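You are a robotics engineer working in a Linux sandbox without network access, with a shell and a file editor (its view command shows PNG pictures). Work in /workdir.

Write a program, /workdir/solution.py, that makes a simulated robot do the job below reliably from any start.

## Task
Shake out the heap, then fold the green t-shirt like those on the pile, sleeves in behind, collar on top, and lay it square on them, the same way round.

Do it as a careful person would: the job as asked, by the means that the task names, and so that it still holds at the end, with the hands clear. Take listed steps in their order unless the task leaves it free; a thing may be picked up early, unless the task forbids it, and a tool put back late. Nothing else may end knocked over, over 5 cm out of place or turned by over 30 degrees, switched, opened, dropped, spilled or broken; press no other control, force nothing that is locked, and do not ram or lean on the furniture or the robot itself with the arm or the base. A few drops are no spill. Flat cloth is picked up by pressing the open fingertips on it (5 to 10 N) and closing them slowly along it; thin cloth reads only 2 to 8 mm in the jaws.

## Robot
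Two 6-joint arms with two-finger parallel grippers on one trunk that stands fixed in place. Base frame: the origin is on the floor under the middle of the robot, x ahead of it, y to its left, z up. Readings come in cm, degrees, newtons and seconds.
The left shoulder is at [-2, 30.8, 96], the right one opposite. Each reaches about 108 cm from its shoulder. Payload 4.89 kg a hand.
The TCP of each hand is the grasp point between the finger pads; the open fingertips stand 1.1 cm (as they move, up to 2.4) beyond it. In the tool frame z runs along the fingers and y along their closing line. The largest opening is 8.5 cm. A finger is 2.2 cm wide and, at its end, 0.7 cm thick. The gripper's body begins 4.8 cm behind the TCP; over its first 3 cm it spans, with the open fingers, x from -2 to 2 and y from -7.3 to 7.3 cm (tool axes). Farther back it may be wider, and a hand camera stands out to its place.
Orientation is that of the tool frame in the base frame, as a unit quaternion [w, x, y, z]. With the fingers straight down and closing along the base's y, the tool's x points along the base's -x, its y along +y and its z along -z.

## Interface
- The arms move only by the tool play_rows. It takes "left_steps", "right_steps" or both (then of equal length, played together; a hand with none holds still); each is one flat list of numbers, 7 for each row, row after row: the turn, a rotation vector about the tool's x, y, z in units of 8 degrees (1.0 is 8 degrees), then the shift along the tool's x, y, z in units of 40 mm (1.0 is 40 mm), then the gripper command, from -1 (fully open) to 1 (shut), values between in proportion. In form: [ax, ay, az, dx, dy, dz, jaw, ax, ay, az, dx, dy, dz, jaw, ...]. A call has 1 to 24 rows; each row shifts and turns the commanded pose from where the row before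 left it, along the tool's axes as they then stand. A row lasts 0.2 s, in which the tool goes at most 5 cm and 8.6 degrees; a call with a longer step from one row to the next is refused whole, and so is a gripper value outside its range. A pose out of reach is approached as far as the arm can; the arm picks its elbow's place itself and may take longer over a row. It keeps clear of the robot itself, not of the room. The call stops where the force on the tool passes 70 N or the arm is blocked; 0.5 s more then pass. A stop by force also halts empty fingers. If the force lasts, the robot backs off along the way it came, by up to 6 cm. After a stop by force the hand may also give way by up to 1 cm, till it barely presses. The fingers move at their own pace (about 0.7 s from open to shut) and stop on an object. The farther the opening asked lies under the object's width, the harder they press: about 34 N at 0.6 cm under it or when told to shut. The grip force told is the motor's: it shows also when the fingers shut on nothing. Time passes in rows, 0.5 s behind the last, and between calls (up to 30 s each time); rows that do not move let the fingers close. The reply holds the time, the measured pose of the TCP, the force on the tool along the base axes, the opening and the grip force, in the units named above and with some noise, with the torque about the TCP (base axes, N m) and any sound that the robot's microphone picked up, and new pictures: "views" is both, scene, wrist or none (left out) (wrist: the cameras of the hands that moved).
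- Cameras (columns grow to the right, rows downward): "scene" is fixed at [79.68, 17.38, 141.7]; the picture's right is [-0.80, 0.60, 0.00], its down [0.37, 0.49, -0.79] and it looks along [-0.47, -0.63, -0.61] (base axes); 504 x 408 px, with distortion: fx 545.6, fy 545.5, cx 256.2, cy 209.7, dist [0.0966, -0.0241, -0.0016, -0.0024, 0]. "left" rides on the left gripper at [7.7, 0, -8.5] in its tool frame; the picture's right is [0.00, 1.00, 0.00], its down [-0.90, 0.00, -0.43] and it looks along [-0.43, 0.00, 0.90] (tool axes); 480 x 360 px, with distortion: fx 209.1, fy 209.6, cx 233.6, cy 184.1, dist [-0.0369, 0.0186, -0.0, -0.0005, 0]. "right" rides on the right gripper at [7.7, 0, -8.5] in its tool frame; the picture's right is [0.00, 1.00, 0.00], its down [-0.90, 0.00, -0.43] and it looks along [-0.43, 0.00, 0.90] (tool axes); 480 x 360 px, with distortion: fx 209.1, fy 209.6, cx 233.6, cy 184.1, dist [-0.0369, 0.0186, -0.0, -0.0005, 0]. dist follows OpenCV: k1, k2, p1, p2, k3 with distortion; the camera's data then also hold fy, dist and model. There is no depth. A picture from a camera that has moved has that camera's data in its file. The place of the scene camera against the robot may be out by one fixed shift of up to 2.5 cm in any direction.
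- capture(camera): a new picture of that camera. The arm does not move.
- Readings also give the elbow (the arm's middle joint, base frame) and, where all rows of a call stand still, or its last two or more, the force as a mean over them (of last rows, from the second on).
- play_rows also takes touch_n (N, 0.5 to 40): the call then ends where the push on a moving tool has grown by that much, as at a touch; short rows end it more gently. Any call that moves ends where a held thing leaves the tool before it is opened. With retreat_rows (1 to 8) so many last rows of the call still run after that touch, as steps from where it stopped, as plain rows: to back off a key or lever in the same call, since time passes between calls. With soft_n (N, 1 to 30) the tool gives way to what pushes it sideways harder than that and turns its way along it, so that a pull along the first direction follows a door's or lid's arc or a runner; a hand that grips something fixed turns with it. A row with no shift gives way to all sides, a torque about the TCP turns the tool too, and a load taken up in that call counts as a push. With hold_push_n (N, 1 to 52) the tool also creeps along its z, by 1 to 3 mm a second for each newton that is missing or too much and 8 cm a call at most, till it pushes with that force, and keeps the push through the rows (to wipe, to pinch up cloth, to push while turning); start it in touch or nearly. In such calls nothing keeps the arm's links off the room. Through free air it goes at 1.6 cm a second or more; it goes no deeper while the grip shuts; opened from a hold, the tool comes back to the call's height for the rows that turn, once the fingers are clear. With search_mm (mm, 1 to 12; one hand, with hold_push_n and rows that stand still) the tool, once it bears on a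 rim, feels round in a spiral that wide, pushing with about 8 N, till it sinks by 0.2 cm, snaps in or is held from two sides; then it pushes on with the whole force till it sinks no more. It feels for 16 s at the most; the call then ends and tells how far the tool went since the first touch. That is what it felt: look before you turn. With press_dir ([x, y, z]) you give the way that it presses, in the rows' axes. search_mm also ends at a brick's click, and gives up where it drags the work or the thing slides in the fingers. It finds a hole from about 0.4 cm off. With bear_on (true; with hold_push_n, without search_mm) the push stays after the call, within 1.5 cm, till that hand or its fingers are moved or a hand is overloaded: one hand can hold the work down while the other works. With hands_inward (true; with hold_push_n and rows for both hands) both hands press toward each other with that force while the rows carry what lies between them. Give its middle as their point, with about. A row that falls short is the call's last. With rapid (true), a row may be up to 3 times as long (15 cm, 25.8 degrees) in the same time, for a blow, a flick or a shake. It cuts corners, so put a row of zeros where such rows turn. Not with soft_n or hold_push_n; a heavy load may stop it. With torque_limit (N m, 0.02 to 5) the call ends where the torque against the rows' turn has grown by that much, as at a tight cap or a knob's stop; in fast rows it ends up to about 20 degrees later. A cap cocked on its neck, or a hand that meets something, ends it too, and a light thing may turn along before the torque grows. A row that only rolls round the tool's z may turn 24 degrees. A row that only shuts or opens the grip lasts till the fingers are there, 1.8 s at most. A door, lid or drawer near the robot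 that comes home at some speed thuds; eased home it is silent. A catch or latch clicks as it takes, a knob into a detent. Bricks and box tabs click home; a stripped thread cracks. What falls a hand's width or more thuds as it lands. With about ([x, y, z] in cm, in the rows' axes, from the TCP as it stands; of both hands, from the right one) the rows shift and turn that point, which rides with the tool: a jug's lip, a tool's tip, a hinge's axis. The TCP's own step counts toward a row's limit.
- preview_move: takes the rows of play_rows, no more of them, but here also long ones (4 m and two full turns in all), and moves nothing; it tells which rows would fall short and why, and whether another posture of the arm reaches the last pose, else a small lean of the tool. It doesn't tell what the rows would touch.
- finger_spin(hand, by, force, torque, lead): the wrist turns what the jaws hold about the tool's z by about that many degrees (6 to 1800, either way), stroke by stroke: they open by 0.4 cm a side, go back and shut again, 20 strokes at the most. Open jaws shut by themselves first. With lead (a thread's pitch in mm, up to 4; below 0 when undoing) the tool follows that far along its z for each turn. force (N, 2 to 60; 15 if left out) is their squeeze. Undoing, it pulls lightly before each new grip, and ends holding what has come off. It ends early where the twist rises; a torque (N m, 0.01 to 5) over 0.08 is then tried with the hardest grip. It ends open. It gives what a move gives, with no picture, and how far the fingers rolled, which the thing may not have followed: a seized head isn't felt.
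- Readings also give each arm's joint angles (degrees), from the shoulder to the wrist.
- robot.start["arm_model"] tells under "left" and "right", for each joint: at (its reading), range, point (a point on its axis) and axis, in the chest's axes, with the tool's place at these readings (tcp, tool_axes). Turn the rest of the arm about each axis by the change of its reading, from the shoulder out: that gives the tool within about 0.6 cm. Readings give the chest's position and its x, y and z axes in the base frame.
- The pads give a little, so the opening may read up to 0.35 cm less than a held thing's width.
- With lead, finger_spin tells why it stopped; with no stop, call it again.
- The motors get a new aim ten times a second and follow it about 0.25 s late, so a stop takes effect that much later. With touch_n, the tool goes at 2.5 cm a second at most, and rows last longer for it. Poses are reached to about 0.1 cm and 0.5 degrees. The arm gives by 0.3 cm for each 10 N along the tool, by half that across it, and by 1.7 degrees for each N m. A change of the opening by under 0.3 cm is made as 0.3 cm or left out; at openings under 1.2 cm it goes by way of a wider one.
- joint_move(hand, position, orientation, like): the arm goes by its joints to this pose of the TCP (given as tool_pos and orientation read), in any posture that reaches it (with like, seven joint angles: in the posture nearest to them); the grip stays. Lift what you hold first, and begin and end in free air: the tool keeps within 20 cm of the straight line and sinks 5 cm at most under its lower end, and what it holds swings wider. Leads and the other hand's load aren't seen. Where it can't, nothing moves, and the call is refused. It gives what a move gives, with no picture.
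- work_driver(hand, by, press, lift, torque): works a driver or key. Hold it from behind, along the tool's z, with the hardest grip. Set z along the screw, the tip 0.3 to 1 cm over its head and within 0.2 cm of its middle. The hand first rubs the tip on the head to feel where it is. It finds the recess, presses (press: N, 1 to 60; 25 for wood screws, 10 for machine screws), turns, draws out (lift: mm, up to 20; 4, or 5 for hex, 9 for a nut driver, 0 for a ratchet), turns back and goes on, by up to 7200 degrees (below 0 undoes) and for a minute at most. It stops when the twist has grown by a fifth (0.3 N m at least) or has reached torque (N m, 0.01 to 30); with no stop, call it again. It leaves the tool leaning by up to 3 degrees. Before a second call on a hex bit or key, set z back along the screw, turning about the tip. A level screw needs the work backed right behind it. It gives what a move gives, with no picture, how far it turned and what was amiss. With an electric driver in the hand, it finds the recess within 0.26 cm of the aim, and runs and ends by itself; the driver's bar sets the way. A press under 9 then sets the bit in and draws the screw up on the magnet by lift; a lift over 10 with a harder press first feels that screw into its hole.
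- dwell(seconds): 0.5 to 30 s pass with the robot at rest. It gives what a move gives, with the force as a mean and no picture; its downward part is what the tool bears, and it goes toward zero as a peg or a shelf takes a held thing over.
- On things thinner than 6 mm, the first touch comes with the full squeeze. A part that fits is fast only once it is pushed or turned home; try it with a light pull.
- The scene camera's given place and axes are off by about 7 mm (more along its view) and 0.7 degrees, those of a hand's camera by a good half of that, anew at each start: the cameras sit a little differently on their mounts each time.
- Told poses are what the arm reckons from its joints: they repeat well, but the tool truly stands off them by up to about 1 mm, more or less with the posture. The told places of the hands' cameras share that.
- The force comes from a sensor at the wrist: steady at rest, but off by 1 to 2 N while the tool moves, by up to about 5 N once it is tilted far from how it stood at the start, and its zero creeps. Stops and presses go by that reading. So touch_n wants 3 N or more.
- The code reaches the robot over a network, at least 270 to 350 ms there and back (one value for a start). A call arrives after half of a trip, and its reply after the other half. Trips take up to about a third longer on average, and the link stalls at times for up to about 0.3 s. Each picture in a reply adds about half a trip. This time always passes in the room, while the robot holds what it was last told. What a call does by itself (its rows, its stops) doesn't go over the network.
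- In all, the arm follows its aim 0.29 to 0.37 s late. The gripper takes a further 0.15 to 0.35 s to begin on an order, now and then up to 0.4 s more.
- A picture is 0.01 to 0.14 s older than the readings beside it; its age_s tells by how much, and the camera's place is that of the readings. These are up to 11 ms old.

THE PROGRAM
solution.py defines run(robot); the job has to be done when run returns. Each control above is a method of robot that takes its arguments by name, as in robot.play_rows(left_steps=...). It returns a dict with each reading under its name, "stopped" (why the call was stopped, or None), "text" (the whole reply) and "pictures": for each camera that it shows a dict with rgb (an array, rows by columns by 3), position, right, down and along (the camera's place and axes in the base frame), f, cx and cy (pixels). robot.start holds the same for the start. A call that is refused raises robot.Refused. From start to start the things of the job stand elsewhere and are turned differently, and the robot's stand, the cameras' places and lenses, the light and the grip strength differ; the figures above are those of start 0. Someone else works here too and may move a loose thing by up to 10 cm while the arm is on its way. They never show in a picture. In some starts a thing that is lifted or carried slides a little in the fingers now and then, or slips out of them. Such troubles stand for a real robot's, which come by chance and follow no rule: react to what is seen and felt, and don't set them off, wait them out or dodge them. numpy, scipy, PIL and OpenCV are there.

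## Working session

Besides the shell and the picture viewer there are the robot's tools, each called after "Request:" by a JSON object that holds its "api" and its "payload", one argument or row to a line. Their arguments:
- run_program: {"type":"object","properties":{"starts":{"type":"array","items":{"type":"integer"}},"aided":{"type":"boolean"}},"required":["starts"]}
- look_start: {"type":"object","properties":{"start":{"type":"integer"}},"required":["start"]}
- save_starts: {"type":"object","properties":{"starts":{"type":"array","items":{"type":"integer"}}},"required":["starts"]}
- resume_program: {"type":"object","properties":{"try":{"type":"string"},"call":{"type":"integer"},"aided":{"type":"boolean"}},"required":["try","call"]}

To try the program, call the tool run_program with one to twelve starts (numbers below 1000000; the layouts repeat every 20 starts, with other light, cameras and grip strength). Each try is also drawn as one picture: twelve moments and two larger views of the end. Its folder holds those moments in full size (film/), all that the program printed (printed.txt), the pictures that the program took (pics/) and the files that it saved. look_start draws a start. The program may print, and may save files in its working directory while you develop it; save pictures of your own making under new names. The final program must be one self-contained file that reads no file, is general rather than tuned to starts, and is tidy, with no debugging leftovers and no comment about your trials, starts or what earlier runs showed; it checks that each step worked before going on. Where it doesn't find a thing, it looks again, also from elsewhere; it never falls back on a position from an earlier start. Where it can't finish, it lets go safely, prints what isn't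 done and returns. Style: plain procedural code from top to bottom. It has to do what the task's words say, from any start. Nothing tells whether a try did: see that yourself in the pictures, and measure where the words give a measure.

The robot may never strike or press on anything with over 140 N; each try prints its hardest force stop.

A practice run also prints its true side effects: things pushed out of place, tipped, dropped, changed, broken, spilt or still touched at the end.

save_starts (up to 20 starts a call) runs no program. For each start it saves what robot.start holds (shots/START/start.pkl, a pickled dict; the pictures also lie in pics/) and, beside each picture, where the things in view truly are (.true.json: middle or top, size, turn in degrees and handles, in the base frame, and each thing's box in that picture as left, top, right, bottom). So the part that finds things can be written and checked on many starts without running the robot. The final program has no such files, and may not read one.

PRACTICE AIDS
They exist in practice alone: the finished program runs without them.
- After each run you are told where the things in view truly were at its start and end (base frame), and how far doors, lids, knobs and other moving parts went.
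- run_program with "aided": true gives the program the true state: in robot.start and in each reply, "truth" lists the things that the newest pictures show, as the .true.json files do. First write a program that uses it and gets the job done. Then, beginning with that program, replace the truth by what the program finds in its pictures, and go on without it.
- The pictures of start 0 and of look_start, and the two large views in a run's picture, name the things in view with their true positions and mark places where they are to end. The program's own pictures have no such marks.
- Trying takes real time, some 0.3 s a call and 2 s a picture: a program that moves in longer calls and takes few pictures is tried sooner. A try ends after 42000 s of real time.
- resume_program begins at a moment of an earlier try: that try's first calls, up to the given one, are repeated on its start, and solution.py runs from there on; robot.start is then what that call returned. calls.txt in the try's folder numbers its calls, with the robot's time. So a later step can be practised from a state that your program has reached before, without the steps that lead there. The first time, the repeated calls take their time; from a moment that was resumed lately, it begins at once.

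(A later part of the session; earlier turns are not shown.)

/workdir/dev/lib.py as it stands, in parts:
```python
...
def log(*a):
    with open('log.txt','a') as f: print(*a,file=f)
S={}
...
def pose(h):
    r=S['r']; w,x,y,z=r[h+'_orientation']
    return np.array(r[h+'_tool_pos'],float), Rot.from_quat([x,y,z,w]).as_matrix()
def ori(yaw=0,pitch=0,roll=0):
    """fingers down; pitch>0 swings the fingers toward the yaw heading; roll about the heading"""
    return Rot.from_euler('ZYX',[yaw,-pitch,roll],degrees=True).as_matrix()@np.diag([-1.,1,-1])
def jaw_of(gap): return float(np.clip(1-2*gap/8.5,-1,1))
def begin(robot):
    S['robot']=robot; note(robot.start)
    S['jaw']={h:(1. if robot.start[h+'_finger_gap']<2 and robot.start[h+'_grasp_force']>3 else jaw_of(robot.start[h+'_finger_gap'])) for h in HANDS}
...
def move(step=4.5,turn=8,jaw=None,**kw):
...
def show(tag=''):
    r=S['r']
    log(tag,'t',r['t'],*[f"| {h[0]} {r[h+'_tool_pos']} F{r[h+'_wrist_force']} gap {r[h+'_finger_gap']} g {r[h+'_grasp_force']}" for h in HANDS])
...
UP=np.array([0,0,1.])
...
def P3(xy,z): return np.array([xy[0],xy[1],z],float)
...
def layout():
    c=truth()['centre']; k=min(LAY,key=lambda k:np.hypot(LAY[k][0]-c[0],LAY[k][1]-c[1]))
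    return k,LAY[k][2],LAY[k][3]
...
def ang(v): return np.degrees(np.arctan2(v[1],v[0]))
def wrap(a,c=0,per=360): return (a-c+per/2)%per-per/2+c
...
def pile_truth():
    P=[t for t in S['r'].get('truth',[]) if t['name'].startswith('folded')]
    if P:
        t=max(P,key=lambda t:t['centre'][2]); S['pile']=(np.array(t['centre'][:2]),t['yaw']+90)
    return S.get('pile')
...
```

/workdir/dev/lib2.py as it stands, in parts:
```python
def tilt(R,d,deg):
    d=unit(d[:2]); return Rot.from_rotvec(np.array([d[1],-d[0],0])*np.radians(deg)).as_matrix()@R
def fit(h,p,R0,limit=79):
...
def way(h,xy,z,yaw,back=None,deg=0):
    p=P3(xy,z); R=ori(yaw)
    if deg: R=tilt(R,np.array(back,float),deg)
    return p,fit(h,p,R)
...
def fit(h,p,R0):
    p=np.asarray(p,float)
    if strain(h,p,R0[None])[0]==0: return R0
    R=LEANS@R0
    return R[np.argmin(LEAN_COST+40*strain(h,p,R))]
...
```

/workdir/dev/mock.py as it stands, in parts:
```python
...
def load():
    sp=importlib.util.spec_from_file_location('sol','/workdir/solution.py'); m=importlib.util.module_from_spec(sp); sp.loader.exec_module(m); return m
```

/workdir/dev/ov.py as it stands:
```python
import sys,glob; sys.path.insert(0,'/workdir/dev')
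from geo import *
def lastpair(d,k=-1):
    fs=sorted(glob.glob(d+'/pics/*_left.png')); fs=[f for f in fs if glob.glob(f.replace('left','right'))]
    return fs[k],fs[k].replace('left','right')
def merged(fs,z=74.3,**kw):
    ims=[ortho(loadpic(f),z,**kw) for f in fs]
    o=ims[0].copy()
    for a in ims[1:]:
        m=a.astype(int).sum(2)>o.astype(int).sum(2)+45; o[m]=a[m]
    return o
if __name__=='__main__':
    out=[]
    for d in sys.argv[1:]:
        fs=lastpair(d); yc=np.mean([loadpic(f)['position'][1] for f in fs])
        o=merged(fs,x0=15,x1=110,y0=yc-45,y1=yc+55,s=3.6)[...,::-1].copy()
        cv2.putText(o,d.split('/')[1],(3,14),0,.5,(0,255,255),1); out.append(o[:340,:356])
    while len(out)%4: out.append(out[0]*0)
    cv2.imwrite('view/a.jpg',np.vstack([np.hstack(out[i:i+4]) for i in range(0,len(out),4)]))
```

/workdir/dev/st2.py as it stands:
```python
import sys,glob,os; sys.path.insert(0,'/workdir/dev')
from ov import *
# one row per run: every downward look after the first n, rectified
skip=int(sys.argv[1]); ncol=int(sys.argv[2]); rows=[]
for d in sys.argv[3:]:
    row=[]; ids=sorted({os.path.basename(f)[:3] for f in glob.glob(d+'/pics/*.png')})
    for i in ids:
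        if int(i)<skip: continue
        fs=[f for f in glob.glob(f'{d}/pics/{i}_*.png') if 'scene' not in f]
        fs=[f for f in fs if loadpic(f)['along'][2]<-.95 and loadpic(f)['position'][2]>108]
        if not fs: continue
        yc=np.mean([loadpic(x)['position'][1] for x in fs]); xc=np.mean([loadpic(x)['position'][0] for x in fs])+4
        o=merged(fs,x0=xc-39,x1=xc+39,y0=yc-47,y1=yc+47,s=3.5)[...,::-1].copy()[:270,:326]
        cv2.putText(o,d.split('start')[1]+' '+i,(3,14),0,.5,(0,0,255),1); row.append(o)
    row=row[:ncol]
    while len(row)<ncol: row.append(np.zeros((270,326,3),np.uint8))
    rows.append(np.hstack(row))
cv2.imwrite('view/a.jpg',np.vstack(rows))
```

View /workdir/view/a.jpg

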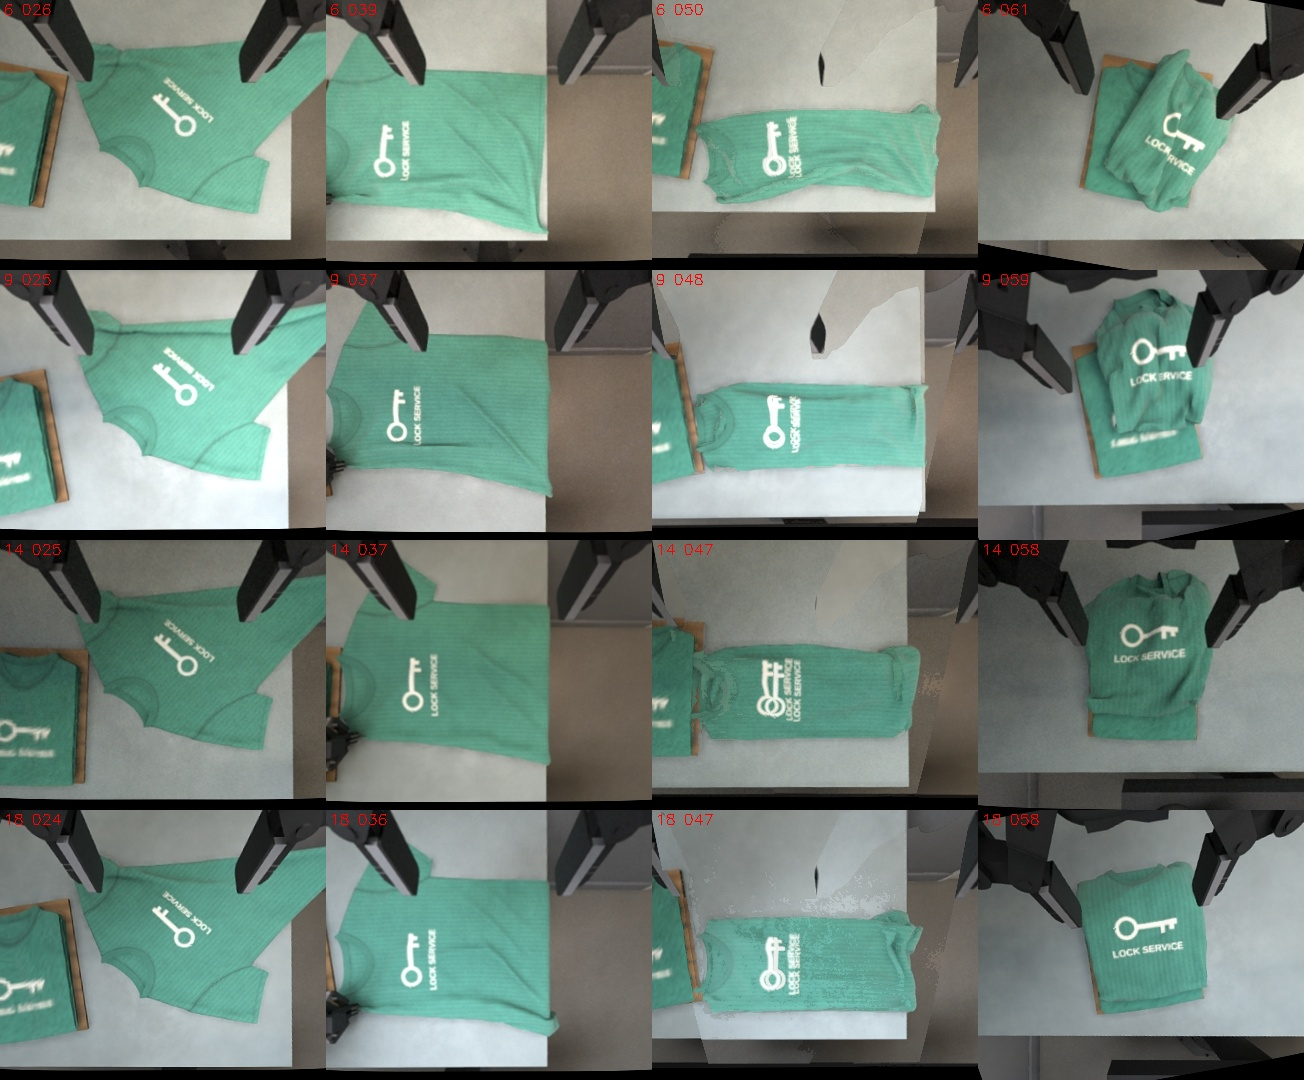

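```bash
cd /workdir && for k in 0 1 3 6 9 11 12 14 15 16 18 19; do echo "== $k"; grep -E -B1 "stopped|LOST|gave" runs/008_start$k/log.txt | grep -v "^--" | grep -v "T own" | cut -c1-130; grep -E "edges (12|32|50)" runs/008_start$k/log.txt | tr '\n' ' '; echo; done; python3 dev/st2.py 8 4 runs/008_start{1,15,16,19}; cp view/a.jpg view/b.jpg;  python3 dev/st2.py 8 4 runs/008_start{0,3,12}
```

```text
== 0
 edges 50 [-2.2 20.8] w 23.0
  stopped: stopped in row 10 (left hand): the arm was blocked (arm near the other arm); the commanded pose is now the measured one
pinched t 127.9 | l [39.03, -20.48, 90.33] F[-0.1, -0.5, 1.6] gap 0.0 g 26.1 | r [53.7, -31.0, 90.49] F[0.1, -0.3, 0.5] gap 0.0 g 
  stopped: stopped in row 2 (left hand): the arm was blocked (arm near the other arm); the commanded pose is now the measured one
pinched t 132.0 | l [38.71, -20.72, 88.9] F[-0.3, -0.7, 1.1] gap 0.0 g 24.5 | r [53.56, -30.81, 88.75] F[0.0, -0.3, 0.3] gap 0.0 g
gave up
 edges 12 [ 0.2 24.8] w 24.5  edges 32.7 [ 0.  23.8] w 23.75  edges 50 [-2.2 20.8] w 23.0 
== 1
 edges 12 [ 0.5 27. ] w 26.5  edges 32.7 [ 0.5 26.2] w 25.75  edges 50 [ 0.2 25. ] w 24.75 
== 3
pile now (array([49.7, 80. ]), 13.0)
  stopped: stopped in row 6 (left hand): the force on the tool changed by as much as was asked; the commanded pose now lies on the
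 edges 12 [ 0. 25.] w 25.0  edges 32.7 [ 0.5 25. ] w 24.5  edges 50 [-0.2 22. ] w 22.25 
== 6
 edges 12 [-1.  23.2] w 24.25  edges 32.7 [ 3. 24.] w 21.0  edges 50 [ 1.2 22.8] w 21.5 
== 9
  stopped: stopped in row 1 (left hand): the arm was blocked (arm near the other arm); the commanded pose is now the measured one
 edges 12 [-0.2 23.8] w 24.0  edges 32.7 [ 0.2 23.2] w 23.0  edges 50 [ 0.8 22.8] w 22.0 
== 11
pinched t 20.0 | l [66.68, 24.76, 76.66] F[0.7, -0.3, 6.8] gap 0.65 g 4.1 | r [44.88, -35.07, 110.09] F[-0.3, 0.4, -0.4] gap 8.52 
  stopped: stopped in row 19 (left hand): the held thing left the tool; the commanded pose is now the measured one
high t 24.6 | l [61.05, 23.13, 149.49] F[0.2, -1.2, 0.5] gap 0.0 g 21.7 | r [44.23, -17.33, 109.06] F[0.9, -1.9, 0.3] gap 8.52 g 0
LOST left  t 24.6 | l [61.05, 23.13, 149.49] F[0.2, -1.2, 0.5] gap 0.0 g 21.7 | r [44.23, -17.33, 109.06] F[0.9, -1.9, 0.3] gap 8.
gave up

== 12
pinched t 130.0 | l [36.21, -17.64, 86.69] F[-1.0, 0.3, 1.1] gap 0.0 g 20.3 | r [53.12, -23.03, 86.25] F[0.3, -0.3, 0.1] gap 0.0 g
  stopped: stopped in row 1 (left hand): the arm was blocked (arm near the other arm); the commanded pose is now the measured one
pinched t 133.9 | l [36.13, -17.65, 85.47] F[-0.7, 0.0, 1.1] gap 0.0 g 20.3 | r [53.05, -23.04, 84.78] F[0.2, -0.4, 0.1] gap 0.0 g
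gave up
 edges 12 [-0.8 23.8] w 24.5  edges 32.7 [-1.  22.5] w 23.5  edges 50 [-2. 18.] w 20.0 
== 14
  stopped: stopped in row 1 (left hand): the arm was blocked (arm near the other arm); the commanded pose is now the measured one
 edges 12 [-0.5 26. ] w 26.5  edges 32.7 [ 0.  24.8] w 24.75  edges 50 [ 0.2 25. ] w 24.75 
== 15
 edges 12 [-1.2 23. ] w 24.25  edges 32.7 [-1.  23.5] w 24.5  edges 50 [-1.  22.2] w 23.25 
== 16
 edges 12 [-1. 24.] w 25.0  edges 32.7 [ 0.  24.5] w 24.5  edges 50 [ 0.5 22.8] w 22.25 
== 18
  stopped: stopped in row 24 (left hand): the arm was blocked (arm near the other arm); the commanded pose is now the measured one
 edges 12 [-1.2 24.5] w 25.75  edges 32.7 [-1.  24.5] w 25.5  edges 50 [-1.2 26.5] w 27.75 
== 19
  stopped: stopped in row 1 (left hand): the arm was blocked (arm near the other arm); the commanded pose is now the measured one
 edges 12 [-1. 23.] w 24.0  edges 32.7 [ 0.8 23.5] w 22.75  edges 50 [ 0. 25.] w 25.0 
```

View /workdir/view/b.jpg

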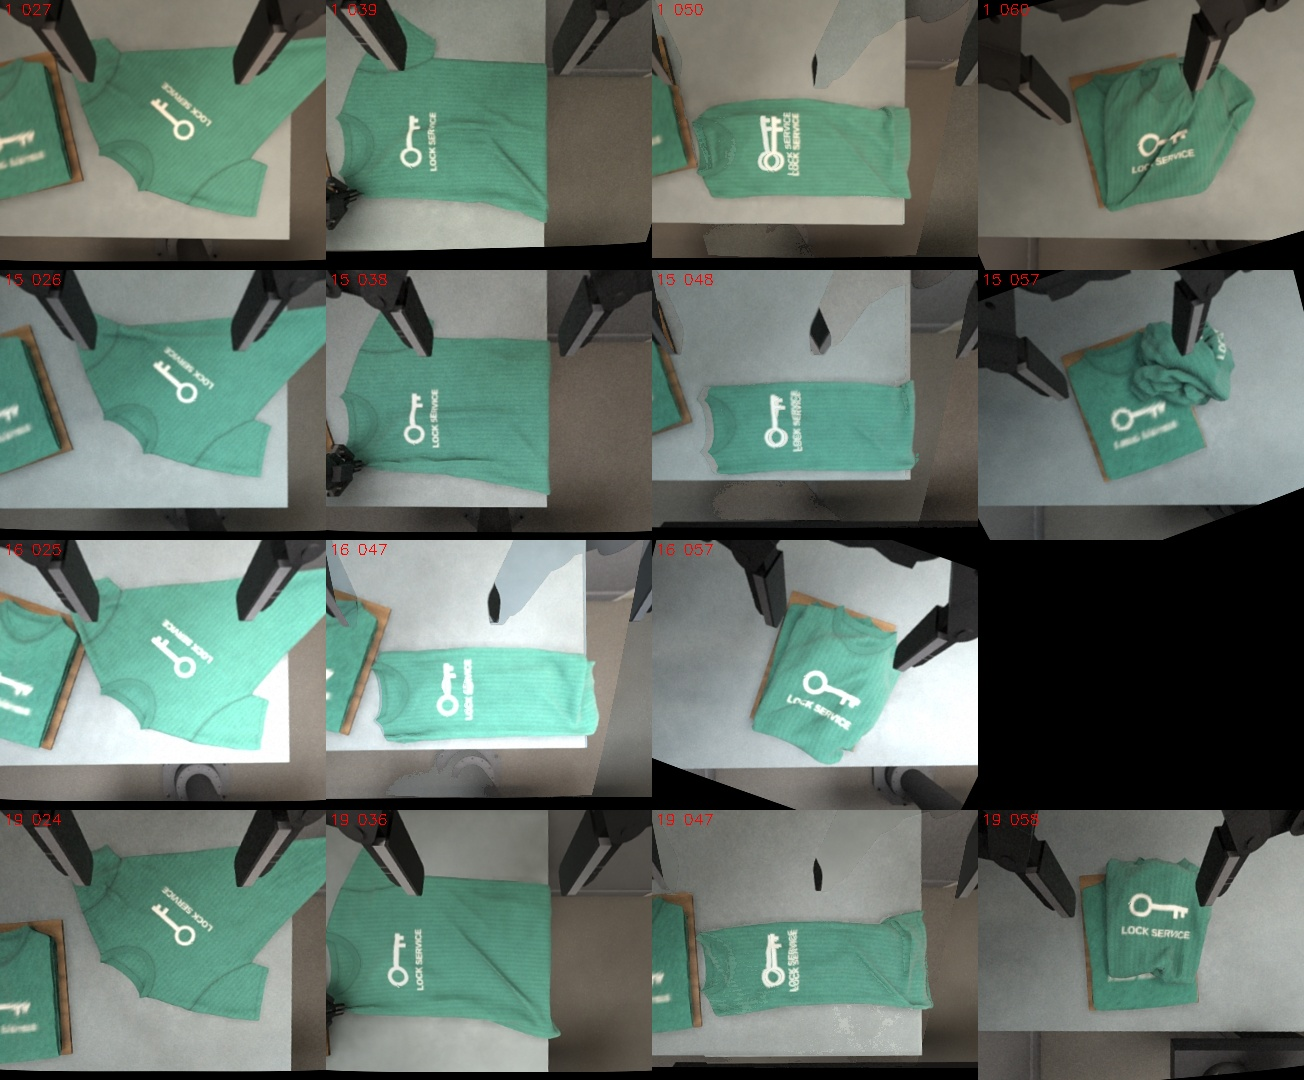

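```bash
cd /workdir && for k in 1 6 15 16 18; do echo "== $k"; grep -A12 "edges 50" runs/008_start$k/log.txt | grep -v -E "edges|pile now" | cut -c1-175 | sed 's/F\[[^]]*\]//g; s/real.*//' ; done; ls runs/008_start18/pics | grep png | tail -14 | tr '\n' ' '; tail -12 runs/008_start18/calls.txt | cut -c1-200
```

```text
== 1
pinched t 136.1 | l [43.92, 0.51, 76.69]  gap 0.36 g 32.8 | r [65.65, 0.62, 76.71]  gap 0.29 g 32.9
phi 35 reach 79.5 79.5
package up t 140.8 | l [43.98, 12.58, 118.67]  gap 0.36 g 33.0 | r [65.68, 12.45, 118.66]  gap 0.25 g 33.1
   T own [[53.3, 9.1, 88.8], [67.3, 9.3, 87.3], [65.8, 11.3, 84.4], [51.2, 13.1, 89.6]] neck [56.5, 19.8, 77.3] open 0.12 top 117.9 
over pile t 146.8 | l [89.34, 47.66, 127.41]  gap 0.36 g 33.2 | r [83.32, 30.91, 115.05]  gap 0.25 g 33.2
   T own [[89.2, 50.0, 95.8], [80.5, 34.0, 84.9], [83.9, 31.7, 81.2], [92.7, 46.4, 98.0]] neck [95.6, 46.7, 82.8] open 0.11 top 126.5 
placed t 155.4 | l [43.98, 64.34, 82.3]  gap 0.36 g 32.7 | r [49.32, 43.36, 82.33]  gap 0.25 g 33.1
   T own [[69.3, 56.0, 79.3], [73.1, 37.5, 74.2], [71.5, 31.1, 74.1], [71.5, 56.6, 80.9]] neck [81.4, 49.1, 79.2] open 0.35 top 83.5 
   T own [[69.3, 55.9, 79.2], [73.1, 37.5, 74.1], [71.5, 31.1, 74.1], [71.6, 56.5, 80.7]] neck [81.4, 49.1, 79.2] open 0.35 top 83.6 
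== 6
pinched t 132.8 | l [37.95, 13.97, 76.8]  gap 0.49 g 12.6 | r [55.1, 14.1, 76.89]  gap 0.67 g 23.1
phi 25 reach 79.5 82.54506383998333
package up t 137.1 | l [38.14, 26.23, 118.62]  gap 0.49 g 11.0 | r [55.02, 26.27, 118.61]  gap 0.64 g 22.3
   T own [[41.9, 24.7, 87.7], [55.0, 25.4, 87.5], [47.5, 25.3, 85.8], [47.9, 27.0, 88.2]] neck [50.5, 30.0, 80.6] open 0.09 top 118.3 
over pile t 142.5 | l [81.22, 51.1, 126.27]  gap 0.43 g 11.3 | r [72.31, 38.62, 118.94]  gap 0.49 g 45.1
   T own [[83.9, 50.9, 95.2], [70.4, 47.5, 92.2], [76.9, 48.4, 90.9], [80.5, 47.0, 94.6]] neck [85.5, 46.3, 86.4] open 0.08 top 126.1 
  short left 9.2 [48.89 73.66 86.9 ] [42.44946996 78.3965331  82.4       ]
  short right 2.2 [40.81 60.39 83.58] [39.49745094 61.6548013  82.4       ]
placed t 149.9 | l [48.89, 73.66, 86.9]  gap 0.43 g 10.9 | r [40.81, 60.39, 83.58]  gap 0.49 g 44.7
   T own [[69.7, 59.2, 79.4], [62.0, 53.0, 79.3], [65.2, 52.1, 79.1], [67.6, 54.6, 78.9]] neck [73.2, 51.0, 75.3] open 0.22 top 87.8 
   T own [[69.7, 59.2, 79.4], [62.1, 53.0, 79.3], [65.2, 52.1, 79.0], [67.6, 54.6, 78.9]] neck [73.3, 51.0, 75.3] open 0.23 top 85.5 
== 15
pinched t 127.6 | l [34.02, 6.47, 76.87]  gap 0.72 g 21.3 | r [54.48, 6.44, 76.89]  gap 0.64 g 26.3
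phi 35 reach 84.86172590010639 79.5
package up t 132.0 | l [34.06, 18.59, 118.65]  gap 0.72 g 21.4 | r [54.66, 18.54, 118.67]  gap 0.64 g 26.1
   T own [[33.4, 16.9, 85.7], [51.4, 16.6, 87.3], [44.6, 17.1, 87.9], [45.6, 21.7, 90.7]] neck [45.4, 22.4, 81.2] open 0.08 top 118.4 
  short left 8.8 [ 76.58  53.78 125.92] [ 84.08724399  58.18706687 127.0515493 ]
  short right 6.2 [ 76.38  36.76 115.94] [ 79.74099491  41.96664451 115.29323236]
over pile t 137.4 | l [76.58, 53.78, 125.92]  gap 0.68 g 19.6 | r [76.38, 36.76, 115.94]  gap 0.6 g 24.9
   T own [[78.6, 58.7, 93.2], [75.1, 43.7, 86.4], [77.4, 50.5, 87.7], [80.0, 48.1, 96.1]] neck [79.8, 52.0, 86.9] open 0.09 top 124.9 
  short left 45.3 [ 66.97  57.42 114.2 ] [37.47982636 70.67548678 82.4       ]
  short right 47.9 [ 76.39  37.35 115.31] [44.49123929 51.41178806 82.4       ]
placed t 141.5 | l [66.97, 57.42, 114.2]  gap 0.68 g 19.4 | r [76.39, 37.35, 115.31]  gap 0.6 g 24.9
   T own [[65.0, 58.1, 81.2], [77.1, 36.9, 85.8], [71.8, 44.2, 85.5], [71.5, 51.8, 84.5]] neck [75.3, 42.7, 80.0] open 0.09 top 116.1 
== 16
pinched t 121.3 | l [44.65, 7.56, 76.87]  gap 0.76 g 17.7 | r [65.23, 7.56, 76.85]  gap 0.71 g 17.2
phi 20 reach 79.5 80.56526984654131
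package up t 125.7 | l [44.63, 19.65, 118.61]  gap 0.76 g 17.9 | r [65.19, 19.47, 118.62]  gap 0.67 g 16.3
   T own [[48.6, 19.1, 87.9], [67.0, 20.5, 88.4], [57.5, 18.7, 86.9], [56.1, 21.2, 90.6]] neck [55.7, 23.2, 81.5] open 0.09 top 118.6 
over pile t 131.7 | l [88.38, 47.13, 126.23]  gap 0.71 g 17.4 | r [76.35, 32.07, 119.22]  gap 0.63 g 15.4
   T own [[91.5, 45.3, 95.5], [79.7, 37.6, 92.0], [84.1, 41.7, 91.3], [87.7, 41.9, 97.0]] neck [92.2, 42.0, 88.1] open 0.07 top 126.1 
placed t 139.9 | l [51.59, 76.98, 82.43]  gap 0.76 g 19.0 | r [44.94, 57.44, 82.33]  gap 0.63 g 15.3
   T own [[72.3, 57.8, 81.1], [62.4, 43.9, 75.6], [69.3, 49.7, 79.9], [69.2, 54.9, 79.7]] neck [77.0, 50.5, 79.0] open 0.29 top 84.6 
   T own [[72.3, 57.8, 81.0], [62.4, 43.9, 75.5], [69.3, 49.6, 79.8], [69.2, 54.9, 79.8]] neck [77.0, 50.5, 79.0] open 0.3 top 83.6 
== 18
pinched t 128.7 | l [34.1, -8.74, 76.94]  gap 0.59 g 28.0 | r [55.44, -8.71, 76.87]  gap 0.77 g 11.8
phi 5 reach 79.5 79.5
  short right 0.6 [ 55.84   3.42 118.48] [ 55.5          3.32708692 119.        ]
package up t 133.0 | l [33.93, 3.2, 118.76]  gap 0.56 g 26.1 | r [55.84, 3.42, 118.48]  gap 0.73 g 11.2
   T own [[35.7, 2.2, 87.2], [55.2, 4.2, 87.8], [45.3, 4.1, 88.9], [44.4, 5.0, 90.2]] neck [44.6, 6.9, 81.9] open 0.09 top 118.2 
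over pile t 140.5 | l [74.23, 58.15, 122.6]  gap 0.53 g 25.2 | r [76.18, 36.69, 120.84]  gap 0.63 g 8.0
   T own [[74.0, 57.3, 91.0], [79.8, 38.2, 92.9], [76.1, 47.7, 93.4], [76.7, 48.5, 93.7]] neck [81.5, 47.5, 87.0] open 0.09 top 122.9 
  stopped: stopped in row 24 (left hand): the arm was blocked (arm near the other arm); the commanded pose is now the measured one
  short left 9.3 [38.54 54.62 87.46] [30.80674254 54.06101615 82.4       ]
  short right 7.1 [40.33 33.34 86.48] [34.54017836 32.88764946 82.4       ]
placed t 146.5 | l [38.54, 54.62, 87.46]  gap 0.53 g 25.3 | r [40.33, 33.34, 86.48]  gap 0.59 g 6.1
   T own [[60.9, 57.4, 79.1], [64.4, 34.3, 79.0], [64.7, 45.7, 79.6], [63.7, 48.9, 79.1]] neck [69.7, 48.1, 75.7] open 0.28 top 87.2 
040_left.png 040_right.png 040_scene.png 047_left.png 047_right.png 052_left.png 052_right.png 052_scene.png 054_left.png 054_right.png 054_scene.png 058_left.png 058_right.png 058_scene.png 30 106.4 s play_rows
31 110.0 s play_rows
32 113.7 s play_rows
33 117.0 s play_rows
34 120.6 s play_rows
35 128.7 s play_rows
36 133.0 s play_rows
37 139.3 s play_rows
38 140.5 s play_rows
39 146.5 s play_rows
40 149.0 s play_rows
41 152.3 s play_rows
```

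```bash
cd /workdir && grep -E "table|pushed" runs/008_start3/log.txt | cut -c1-100; cat > dev/e7.py <<'EOF'
import pickle
def rows_of(h,path):
    p0,R0=pose(h); rows=[]
    for p,R in path:
        rows+=[*(Rot.from_matrix(R0.T@R).as_rotvec(degrees=True)/8),*(R0.T@(p-p0)/4),S['jaw'][h]]; p0,R0=p,R
    return [float(v) for v in rows]
PILE={0:(50.5,28.8,12),1:(63.9,58.4,15),3:(49.7,80,13),6:(58.7,66.9,-10),9:(47.1,56,11),11:(45.7,70.2,-8),12:(59.1,38.8,17),14:(46.9,49.2,-1),15:(57.9,67.2,20),16:(65.3,61.5,-19),18:(50.4,46.6,10),19:(44.2,64.1,5)}
def run(robot):
    begin(robot); k,yr,xn=layout(); rng=np.random.default_rng(k)
    if k in (6,15,11):
        pc=np.array(PILE[k][:2]); pa=PILE[k][2]; e=np.array([np.cos(np.radians(pa)),np.sin(np.radians(pa))]); n=np.array([-e[1],e[0]])
        move(right=way('right',(50,-40),115,0))
        for d in (n,-n):
            # push along d, from the side -d
            p=pc-d*20; yaw=wrap(ang(d),0,180); R=tilt(ori(yaw),d,15)
            move(left=[way('left',p,104,yaw),(P3(p,92),R),(P3(p,77.5),R)],jaw=-1)
            move(left=(P3(p,73),None),step=.5,touch_n=4); show('table')
            z=pose('left')[0][2]+.35
            move(left=[(P3(p,z),None),(P3(p+d*24,z),None)],step=1.5 if k!=11 else 2.5,views='both'); show('pushed')
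            move(left=[(P3(p+d*21,z+2),None),(P3(p+d*20,100),None),(P3(pc+d*20,112),ori(0,-15))],views='wrist')
            log([(t['name'],t['centre'],t['yaw']) for t in S['r']['truth'] if 'yaw' in t]); pc,pa=pile_truth()
            e=np.array([np.cos(np.radians(pa)),np.sin(np.radians(pa))]); n=np.array([-e[1],e[0]])
        return
    move(left=way('left',(55,45),112,0),right=way('right',(55,-30),112,0),jaw=1 if k%2 else jaw_of(5.5))
    out=[]
    for i in range(90):
        m=np.array([rng.uniform(38,80),rng.uniform(-35,55),rng.uniform(100,115)]); a=rng.choice([90,90,rng.uniform(0,180),0,180]); v=np.array([np.cos(np.radians(a)),np.sin(np.radians(a)),0])
        m[2]=rng.choice([78,83,100,118]); path={}
        for h,s in (('left',1),('right',-1)):
            yaw=rng.choice([0,90,-90])+rng.uniform(-20,20); R=tilt(ori(yaw),rng.normal(size=2),rng.uniform(0,25))
            R=fit(h,m+s*v*13,R); side=np.array([0,s,0])
            path[h]=[(m+s*v*13+side*22+UP*5,R)]+[(m+s*v*13+side*(15-1.2*j),R) for j in range(20)]
        try: r=robot.preview_move(left_steps=rows_of('left',path['left']),right_steps=rows_of('right',path['right']))
        except robot.Refused as x: r={'text':'refused '+str(x)}
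        out.append((path,{a:b for a,b in r.items() if a!='pictures'}))
    pickle.dump(out,open('probe.pkl','wb'))
EOF
cat dev/lib.py dev/lib2.py dev/e7.py > solution.py
```

```text
table t 158.9 | l [45.41, 99.02, 76.38] F[-0.5, 0.1, 1.7] gap 0.0 g 15.4 | r [49.93, 15.97, 115.29] 
pushed t 163.6 | l [47.01, 91.43, 76.72] F[-2.3, 7.3, 1.1] gap 0.0 g 15.6 | r [49.92, 15.99, 115.28]
```

Request:
{"api": "run_program", "payload": {
  "starts": [0,1,3,12,6,15,11],
  "aided": true
}}

```text
start 0: the program ran to its end; ended at 31 s after 91 calls; force stops 0; side effects: none; picture: runs/009_start0/film.png
truly, at the start (base frame, cm): green t-shirt middle [56.3, -37.7, 78.1], its own corners (two of the hem, then the upper outer ends) [[69.4, -39.4, 74.3], [54.5, -39.9, 74.2], [67.2, -28.4, 74.2], [64.0, -45.4, 74.1]], the middle of its top edge [43.7, -33.6, 74.7], 13% lying open
truly, at the end (base frame, cm): green t-shirt middle [56.3, -37.7, 78.1], its own corners (two of the hem, then the upper outer ends) [[69.4, -39.4, 74.3], [54.5, -39.9, 74.2], [67.2, -28.4, 74.2], [64.0, -45.4, 74.1]], the middle of its top edge [43.7, -33.6, 74.7], 13% lying open; folded green t-shirt middle [50.5, 28.8, 77.8], turned -78.0 degrees; folded green t-shirt middle [50.8, 29.2, 75.9], turned -79.0 degrees; shirt board middle [51.0, 29.1, 74.4], turned -79.0 degrees

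start 1: the program ran to its end; ended at 37 s after 91 calls; force stops 0; side effects: none; picture: runs/009_start1/film.png
truly, at the start (base frame, cm): green t-shirt middle [77.7, -8.1, 78.1], its own corners (two of the hem, then the upper outer ends) [[90.8, -6.9, 74.3], [76.3, -10.7, 74.2], [86.3, 3.3, 74.2], [86.8, -14.0, 74.1]], the middle of its top edge [64.5, -6.9, 74.8], 13% lying open; folded green t-shirt middle [63.9, 58.4, 77.8], turned -75.0 degrees
truly, at the end (base frame, cm): green t-shirt middle [77.7, -8.1, 78.1], its own corners (two of the hem, then the upper outer ends) [[90.8, -6.9, 74.3], [76.3, -10.7, 74.2], [86.3, 3.3, 74.2], [86.8, -14.0, 74.1]], the middle of its top edge [64.5, -6.9, 74.8], 13% lying open; folded green t-shirt middle [63.9, 58.4, 77.8], turned -75.0 degrees; folded green t-shirt middle [64.2, 58.8, 75.9], turned -77.0 degrees; shirt board middle [64.4, 58.7, 74.4], turned -76.0 degrees

start 3: the program ran to its end; ended at 35 s after 91 calls; force stops 0; side effects: none; picture: runs/009_start3/film.png
truly, at the start (base frame, cm): green t-shirt middle [56.8, 19.2, 78.1], its own corners (two of the hem, then the upper outer ends) [[68.8, 13.9, 74.3], [54.3, 17.6, 74.2], [69.8, 25.0, 74.1], [61.9, 9.7, 74.1]], the middle of its top edge [45.8, 26.8, 74.8], 13% lying open; folded green t-shirt middle [49.7, 80.0, 77.8], turned -77.0 degrees
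truly, at the end (base frame, cm): green t-shirt middle [56.8, 19.2, 78.1], its own corners (two of the hem, then the upper outer ends) [[68.8, 13.9, 74.3], [54.3, 17.6, 74.2], [69.8, 25.0, 74.1], [61.9, 9.7, 74.1]], the middle of its top edge [45.8, 26.8, 74.8], 13% lying open

start 12: the program ran to its end; ended at 34 s after 91 calls; force stops 0; side effects: none; picture: runs/009_start12/film.png
truly, at the start (base frame, cm): green t-shirt middle [62.9, -19.6, 78.1], its own corners (two of the hem, then the upper outer ends) [[76.1, -20.2, 74.3], [61.3, -22.0, 74.2], [73.0, -9.4, 74.1], [71.2, -26.6, 74.1]], the middle of its top edge [50.0, -16.6, 74.8], 13% lying open
truly, at the end (base frame, cm): green t-shirt middle [62.9, -19.6, 78.1], its own corners (two of the hem, then the upper outer ends) [[76.1, -20.2, 74.3], [61.3, -22.0, 74.2], [73.0, -9.4, 74.1], [71.2, -26.6, 74.1]], the middle of its top edge [50.0, -16.6, 74.8], 13% lying open; folded green t-shirt middle [59.1, 38.8, 77.8], turned -73.0 degrees; folded green t-shirt middle [59.4, 39.2, 75.9], turned -74.0 degrees; shirt board middle [59.6, 39.1, 74.4], turned -73.0 degrees

start 6: the program ran to its end; ended at 42 s after 10 calls; force stops 0; side effects: none; picture: runs/009_start6/film.png
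truly, at the start (base frame, cm): green t-shirt middle [61.1, 2.9, 78.1], its own corners (two of the hem, then the upper outer ends) [[74.0, 0.6, 74.3], [59.1, 0.7, 74.2], [72.3, 11.7, 74.1], [68.4, -5.1, 74.1]], the middle of its top edge [48.6, 7.5, 74.8], 13% lying open
truly, at the end (base frame, cm): green t-shirt middle [61.1, 2.9, 78.1], its own corners (two of the hem, then the upper outer ends) [[74.0, 0.6, 74.3], [59.1, 0.7, 74.2], [72.3, 11.7, 74.1], [68.4, -5.1, 74.1]], the middle of its top edge [48.6, 7.5, 74.8], 13% lying open; folded green t-shirt middle [61.6, 66.2, 77.8], turned -90.0 degrees; folded green t-shirt middle [61.9, 66.5, 75.9], turned -92.0 degrees; shirt board middle [62.2, 66.6, 74.4], turned -90.0 degrees

start 15: the program ran to its end; ended at 33 s after 9 calls; force stops 0; side effects: none; picture: runs/009_start15/film.png
truly, at the start (base frame, cm): green t-shirt middle [63.3, 7.2, 78.1], its own corners (two of the hem, then the upper outer ends) [[76.2, 4.9, 74.3], [61.3, 5.0, 74.2], [74.5, 16.0, 74.2], [70.6, -0.8, 74.1]], the middle of its top edge [50.8, 11.8, 74.8], 13% lying open
truly, at the end (base frame, cm): green t-shirt middle [63.3, 7.2, 78.1], its own corners (two of the hem, then the upper outer ends) [[76.2, 4.9, 74.3], [61.3, 5.0, 74.2], [74.5, 16.0, 74.2], [70.6, -0.8, 74.1]], the middle of its top edge [50.8, 11.8, 74.8], 13% lying open; folded green t-shirt middle [57.8, 67.3, 77.8], turned -69.0 degrees; folded green t-shirt middle [58.0, 67.7, 75.9], turned -71.0 degrees; shirt board middle [58.2, 67.8, 74.4], turned -70.0 degrees

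start 11: the program ran to its end; ended at 33 s after 9 calls; force stops 0; side effects: none; picture: runs/009_start11/film.png
truly, at the start (base frame, cm): green t-shirt middle [60.8, 13.3, 78.1], its own corners (two of the hem, then the upper outer ends) [[73.5, 16.9, 74.3], [59.9, 10.5, 74.2], [67.2, 26.1, 74.2], [70.8, 9.2, 74.1]], the middle of its top edge [47.5, 12.2, 74.8], 13% lying open
truly, at the end (base frame, cm): green t-shirt middle [60.8, 13.3, 78.1], its own corners (two of the hem, then the upper outer ends) [[73.5, 16.9, 74.3], [59.9, 10.5, 74.2], [67.2, 26.1, 74.2], [70.8, 9.2, 74.1]], the middle of its top edge [47.5, 12.2, 74.8], 13% lying open; folded green t-shirt middle [46.0, 69.7, 77.8], turned -96.0 degrees; folded green t-shirt middle [46.3, 70.0, 75.9], turned -98.0 degrees; shirt board middle [46.5, 69.9, 74.4], turned -97.0 degrees
```

```bash
cd /workdir; for k in 6 15 11; do cut -c1-230 runs/009_start$k/log.txt; done; python3 -c "
import pickle
o=pickle.load(open('runs/009_start0/probe.pkl','rb'))
for p,r in o[:4]: print(r.keys()); print(r['text'][:900]); print()
"
```

```text
  stopped: stopped in row 7 (left hand): the force on the tool changed by as much as was asked; the commanded pose now lies on the row's line, as far along as the tool got
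table t 8.4 | l [55.17, 47.25, 75.31] F[0.5, 0.8, 0.9] gap 8.53 g 0.1 | r [49.96, -40.0, 114.95] F[0.2, -0.1, 0.1] gap 8.53 g 0.0
pushed t 13.0 | l [59.4, 70.61, 75.78] F[-0.9, -6.9, 5.7] gap 8.55 g 0.1 | r [49.95, -40.03, 114.95] F[-0.1, 0.3, 0.3] gap 8.53 g 0.1
[('folded green t-shirt', [62.2, 86.3, 77.8], -101.0), ('folded green t-shirt', [62.6, 86.6, 75.9], -102.0), ('shirt board', [62.8, 86.4, 74.4], -101.0)]
  short left 20.0 [ 65.68 105.89  97.54] [ 65.67296355 105.99615506  77.5       ]
  stopped: stopped in row 24 (left hand): the force on the tool changed by as much as was asked; the commanded pose now lies on the row's line, as far along as the tool got
table t 33.0 | l [65.75, 105.93, 75.27] F[0.6, -0.4, 1.4] gap 8.53 g 0.1 | r [49.95, -40.01, 114.95] F[0.1, 0.1, 0.6] gap 8.53 g 0.1
pushed t 37.4 | l [61.53, 82.52, 75.7] F[1.3, 6.8, 2.3] gap 8.53 g 0.3 | r [49.95, -40.0, 114.95] F[0.1, -0.1, 0.5] gap 8.53 g 0.1
[('folded green t-shirt', [61.6, 66.2, 77.8], -90.0), ('folded green t-shirt', [61.9, 66.5, 75.9], -92.0), ('shirt board', [62.2, 66.6, 74.4], -90.0)]
  stopped: stopped in row 7 (left hand): the force on the tool changed by as much as was asked; the commanded pose now lies on the row's line, as far along as the tool got
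table t 8.2 | l [64.83, 48.42, 75.36] F[0.7, -1.6, 1.9] gap 8.52 g 0.1 | r [49.99, -39.95, 114.96] F[-0.6, -0.3, 0.1] gap 8.52 g 0.2
pushed t 12.7 | l [56.77, 70.75, 75.83] F[5.1, -11.1, 7.7] gap 8.56 g 0.4 | r [49.98, -40.0, 114.95] F[-0.8, -0.3, 0.1] gap 8.52 g 0.0
[('folded green t-shirt', [51.1, 85.6, 77.8], -69.0), ('folded green t-shirt', [51.3, 86.1, 75.9], -71.0), ('shirt board', [51.5, 86.0, 74.4], -70.0)]
  stopped: stopped in row 7 (left hand): the force on the tool changed by as much as was asked; the commanded pose now lies on the row's line, as far along as the tool got
table t 23.4 | l [44.23, 104.43, 75.36] F[-0.6, -0.3, 2.2] gap 8.52 g 0.0 | r [49.99, -39.95, 114.96] F[-0.1, 0.0, 0.5] gap 8.52 g 0.0
pushed t 27.7 | l [52.36, 82.15, 76.04] F[-3.7, 7.1, 4.9] gap 8.52 g 0.3 | r [49.97, -39.96, 114.97] F[-0.4, 0.1, 0.1] gap 8.52 g 0.0
[('folded green t-shirt', [57.8, 67.3, 77.8], -69.0), ('folded green t-shirt', [58.0, 67.7, 75.9], -71.0), ('shirt board', [58.2, 67.8, 74.4], -70.0)]
  stopped: stopped in row 7 (left hand): the force on the tool changed by as much as was asked; the commanded pose now lies on the row's line, as far along as the tool got
table t 9.1 | l [43.0, 50.44, 75.34] F[0.2, -0.3, 1.0] gap 8.52 g 0.1 | r [49.95, -39.97, 115.02] F[-0.3, 0.6, -0.4] gap 8.52 g 0.1
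pushed t 12.3 | l [46.21, 73.89, 75.9] F[-1.4, -10.3, 6.8] gap 8.57 g 0.9 | r [49.94, -40.0, 115.02] F[0.0, 0.4, -0.1] gap 8.52 g 0.0
[('folded green t-shirt', [48.4, 89.4, 77.8], -98.0), ('folded green t-shirt', [48.8, 89.7, 75.9], -99.0), ('shirt board', [49.0, 89.6, 74.4], -99.0)]
  stopped: stopped in row 7 (left hand): the force on the tool changed by as much as was asked; the commanded pose now lies on the row's line, as far along as the tool got
table t 24.3 | l [51.12, 109.19, 75.35] F[0.5, -0.5, 1.3] gap 8.52 g 0.3 | r [49.95, -39.98, 115.02] F[0.0, 0.5, -0.1] gap 8.52 g 0.1
pushed t 27.6 | l [47.84, 85.66, 75.94] F[2.1, 8.0, 5.3] gap 8.57 g 0.4 | r [49.94, -39.97, 115.03] F[-0.2, 0.6, -0.1] gap 8.52 g 0.0
[('folded green t-shirt', [46.0, 69.7, 77.8], -96.0), ('folded green t-shirt', [46.3, 70.0, 75.9], -98.0), ('shirt board', [46.5, 69.9, 74.4], -97.0)]
dict_keys(['stopped', 'text', 'every row is in reach', 'truth'])
every row is in reach

dict_keys(['stopped', 'text', 'every row is in reach', 'truth'])
every row is in reach

dict_keys(['stopped', 'text', 'right hand would fall short', 'truth'])
right hand would fall short: row 18, 19, 20, 21 (row 18: joint 3 at its end (1 is at the shoulder); short by 1.0 cm and 0.0 degrees; no clear posture reaches the last pose from here)

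dict_keys(['stopped', 'text', 'every row is in reach', 'truth'])
every row is in reach
```

```bash
cd /workdir && python3 -c "
import pickle,re,collections
C=collections.Counter()
for k in (0,1,3,12):
  for p,r in pickle.load(open(f'runs/009_start{k}/probe.pkl','rb')):
    t=re.sub(r'row [\d, ]+','R',r['text']); t=re.sub(r'short by [^)]*','',t); C[t[:170]]+=1
for t,n in C.most_common(25): print(n,t)
"; cat dev/kin.py | head -40
```

```text
150 every row is in reach
101 right hand would fall short: R(R: joint 3 at its end (1 is at the shoulder); )
42 left hand would fall short: R(R: the arm would meet the other arm; )
right hand would fall short: R(R: the arm would meet the other arm; )
32 left hand would fall short: R(R: joint 3 at its end (1 is at the shoulder); )
11 left hand would fall short: R(R: the arm would meet the other arm; )
right hand would fall short: R(R: joint 3 at its end (1 is at the shoulder); )
7 left hand would fall short: R(R: joint 3 at its end (1 is at the shoulder); )
right hand would fall short: R(R: joint 3 at its end (1 is at the shoulder); )
6 left hand would fall short: R(R: joint 3 at its end (1 is at the shoulder); )
right hand would fall short: R(R: the arm would meet the other arm; )
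5 left hand would fall short: R(R: the arm would meet the other arm; )
4 right hand would fall short: R(R: the arm would meet the other arm; )
2 left hand would fall short: R(R: the arm would meet the other arm; )
right hand would fall short: R(R: the arm is stretched; )
import numpy as np
BASE={'left':np.array([6.,42,96]),'right':np.array([6.,-42,96])}
def stretch(h,p,R):
    """distance shoulder -> first wrist joint, and sine of the second wrist angle"""
    a=R[:,2]; W=np.asarray(p,float)-24.2*a-BASE[h]; s=-1 if h=='left' else 1
    r=np.hypot(W[0],W[1]); th=np.arctan2(W[1],W[0])-s*np.arcsin(min(1,13.3/r))
    e=np.array([np.cos(th),np.sin(th),0]); n=np.array([-e[1],e[0],0])
    u=np.cross(a,n); sn=np.linalg.norm(u); u/=sn
    Q=W-10*u
    return np.hypot(Q@e,Q[2]),sn
```

```bash
cd /workdir && cat > dev/arm.py <<'EOF'
import numpy as np
BASE={'left':np.array([6.,42,96]),'right':np.array([6.,-42,96])}
NAMES=['base','shoulder','upper','elbow','fore','w1','w2','hand','fingers','knuckles','camera']
RAD=np.array([6,6,5,5.5,3.8,4,4,4.2,1.5,2,2.5])
def links(h,p,R):
    s=-1 if h=='left' else 1; a=R[:,2]; B=BASE[h]; W=p-24.2*a-B; r=max(np.hypot(W[0],W[1]),13.4)
    th=np.arctan2(W[1],W[0])-s*np.arcsin(13.3/r); e=np.array([np.cos(th),np.sin(th),0]); n=np.array([-e[1],e[0],0]); up=np.array([0,0,1.])
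    u=np.cross(a,n); u/=np.linalg.norm(u); Q=W-10*u-s*13.3*n; d=np.linalg.norm(Q)
    el=np.arctan2(Q[2],Q@e)+np.arccos(np.clip((42.5**2+d*d-39.2**2)/(85*d),-1,1)); E=42.5*(e*np.cos(el)+up*np.sin(el)); n=n*s; T=p-B
    seg=[(-10*up,2*up),(3.8*n,15.8*n),(13.8*n,E+13.8*n),(E+2.7*n,E+14.7*n),(E+.7*n,Q+.7*n),(Q-1.3*n,Q+12.7*n),(W-11*u,W+u),(W-2*a,W+17*a),(T-5*a,T+a),
         (T-7*a-4.5*R[:,1],T-7*a+4.5*R[:,1]),(T-8.5*a+7.7*R[:,0],T-12*a+3*R[:,0])]
    return B+np.array(seg),d
def gaps(A,B,n=9):
    t=np.linspace(0,1,n)[None,:,None]
    P=A[:,:1]+(A[:,1:]-A[:,:1])*t
    d=B[:,1]-B[:,0]; k=np.clip(((P[:,:,None]-B[:,0])*d).sum(-1)/(d*d).sum(-1),0,1)
    return np.linalg.norm(P[:,:,None]-B[:,0]-k[...,None]*d,axis=-1).min(1)-RAD[:,None]-RAD[None]
EOF
python3 - <<'EOF'
import pickle,re,sys,numpy as np
sys.path.insert(0,'dev'); from arm import *
hit=[];free=[];j3=[]
for k in (0,1,3,12):
  for p,r in pickle.load(open(f'runs/009_start{k}/probe.pkl','rb')):
    first=22; why=None
    for m in re.finditer(r'(left|right) hand would fall short: [^(]*\(row (\d+): ([^;]*);',r['text']):
        if int(m[2])<first: first=int(m[2]); why=m[3]; hh=m[1]
    G=[gaps(links('left',*p['left'][i])[0],links('right',*p['right'][i])[0],25) for i in range(21)]
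    nm=lambda g:'%s-%s'%tuple(NAMES[i] for i in np.unravel_index(g.argmin(),g.shape))
    if why and 'other' in why and first>2: hit.append((nm(G[first-1]),round(G[first-2].min(),1),round(G[first-1].min(),1),k%2))
    elif first>2:
        g=min(G[:first-1],key=np.min); free.append((round(g.min(),1),nm(g)))
        if why and 'joint 3' in why: j3.append((round(links(hh,*p[hh][first-2])[1],1),round(links(hh,*p[hh][first-1])[1],1)))
print(sorted((a,float(b),float(c),d) for a,b,c,d in hit)); print([(float(a),b) for a,b in sorted(free)[:25]]); print([(float(a),float(b)) for a,b in sorted(j3)[::6]])
EOF
```

```text
[('camera-camera', -2.4, -3.4, 0), ('camera-hand', -1.0, -3.4, 0), ('camera-hand', 1.5, -0.8, 0), ('elbow-hand', 3.5, 2.9, 1), ('elbow-hand', 4.5, 3.3, 1), ('elbow-hand', 5.5, 3.7, 0), ('fore-hand', -0.2, -2.0, 0), ('fore-hand', 0.1, -1.6, 0), ('fore-hand', 1.0, -0.9, 1), ('fore-hand', 1.9, 0.4, 0), ('fore-w2', 0.3, -1.6, 0), ('hand-camera', -2.1, -3.4, 1), ('hand-camera', 1.3, -1.0, 1), ('hand-fore', 0.8, -0.6, 1), ('hand-fore', 1.2, -0.1, 1), ('hand-fore', 1.3, -0.4, 0), ('hand-hand', 1.3, -0.9, 0), ('hand-w2', -0.4, -0.9, 1), ('hand-w2', 0.5, -1.5, 0), ('hand-w2', 0.8, -1.2, 1), ('hand-w2', 0.8, -0.4, 0), ('hand-w2', 1.5, -0.1, 0), ('hand-w2', 1.8, -0.3, 0), ('knuckles-knuckles', -0.9, -3.1, 0), ('knuckles-w2', 1.3, -0.5, 1), ('knuckles-w2', 2.3, 0.2, 0), ('upper-camera', 2.8, 1.9, 1), ('upper-camera', 2.9, 2.5, 0), ('upper-hand', 0.3, -0.5, 1), ('upper-w2', 0.8, 0.6, 1), ('w1-w2', 3.7, 1.8, 0), ('w2-camera', 2.4, 1.4, 0), ('w2-fore', 0.9, -1.0, 1), ('w2-hand', 0.9, -1.4, 1), ('w2-hand', 1.2, 0.4, 1), ('w2-hand', 1.2, 0.6, 0), ('w2-hand', 1.3, 0.2, 1), ('w2-hand', 1.5, -0.7, 0), ('w2-hand', 1.5, -0.3, 0), ('w2-hand', 1.6, -0.8, 1), ('w2-hand', 1.9, 0.4, 1), ('w2-hand',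 2.2, 1.4, 1), ('w2-hand', 2.4, 0.7, 1), ('w2-hand', 2.7, 0.7, 0), ('w2-w1', 3.3, 2.4, 0), ('w2-w1', 4.0, 3.6, 0), ('w2-w1', 4.3, 2.8, 0), ('w2-w2', 0.3, 0.1, 0), ('w2-w2', 0.5, -1.9, 1), ('w2-w2', 0.6, -1.7, 0), ('w2-w2', 0.6, -1.4, 1), ('w2-w2', 0.6, 0.3, 0), ('w2-w2', 1.2, -0.2, 1), ('w2-w2', 1.5, 0.2, 0), ('w2-w2', 1.9, 0.5, 0), ('w2-w2', 2.0, -0.1, 0)]
[(-8.1, 'w2-hand'), (-7.8, 'hand-w2'), (-7.7, 'hand-w2'), (-7.2, 'fore-hand'), (-6.6, 'w2-hand'), (-6.2, 'camera-fore'), (-5.3, 'fore-hand'), (-5.0, 'w2-hand'), (-4.6, 'camera-camera'), (-4.6, 'camera-hand'), (-4.6, 'w2-w1'), (-4.1, 'fore-hand'), (-4.1, 'hand-w2'), (-4.0, 'fore-hand'), (-4.0, 'hand-camera'), (-3.9, 'hand-camera'), (-3.8, 'camera-hand'), (-3.8, 'hand-camera'), (-3.7, 'camera-camera'), (-3.7, 'camera-hand'), (-3.5, 'camera-hand'), (-3.3, 'w2-hand'), (-3.3, 'w2-hand'), (-3.2, 'camera-hand'), (-3.2, 'hand-camera')]
[(80.9, 81.9), (81.1, 82.1), (81.2, 82.2), (81.3, 82.1), (81.4, 82.2), (81.4, 82.4), (81.5, 82.3), (81.5, 82.4), (81.6, 82.4), (81.6, 82.5), (81.6, 82.5), (81.7, 82.2), (81.7, 82.6), (81.7, 82.8), (81.8, 82.5), (81.8, 82.7), (81.8, 82.9), (81.9, 82.7), (81.9, 82.9), (82.0, 82.5), (82.0, 82.8), (82.0, 83.0), (82.1, 82.9), (82.1, 83.2)]
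```

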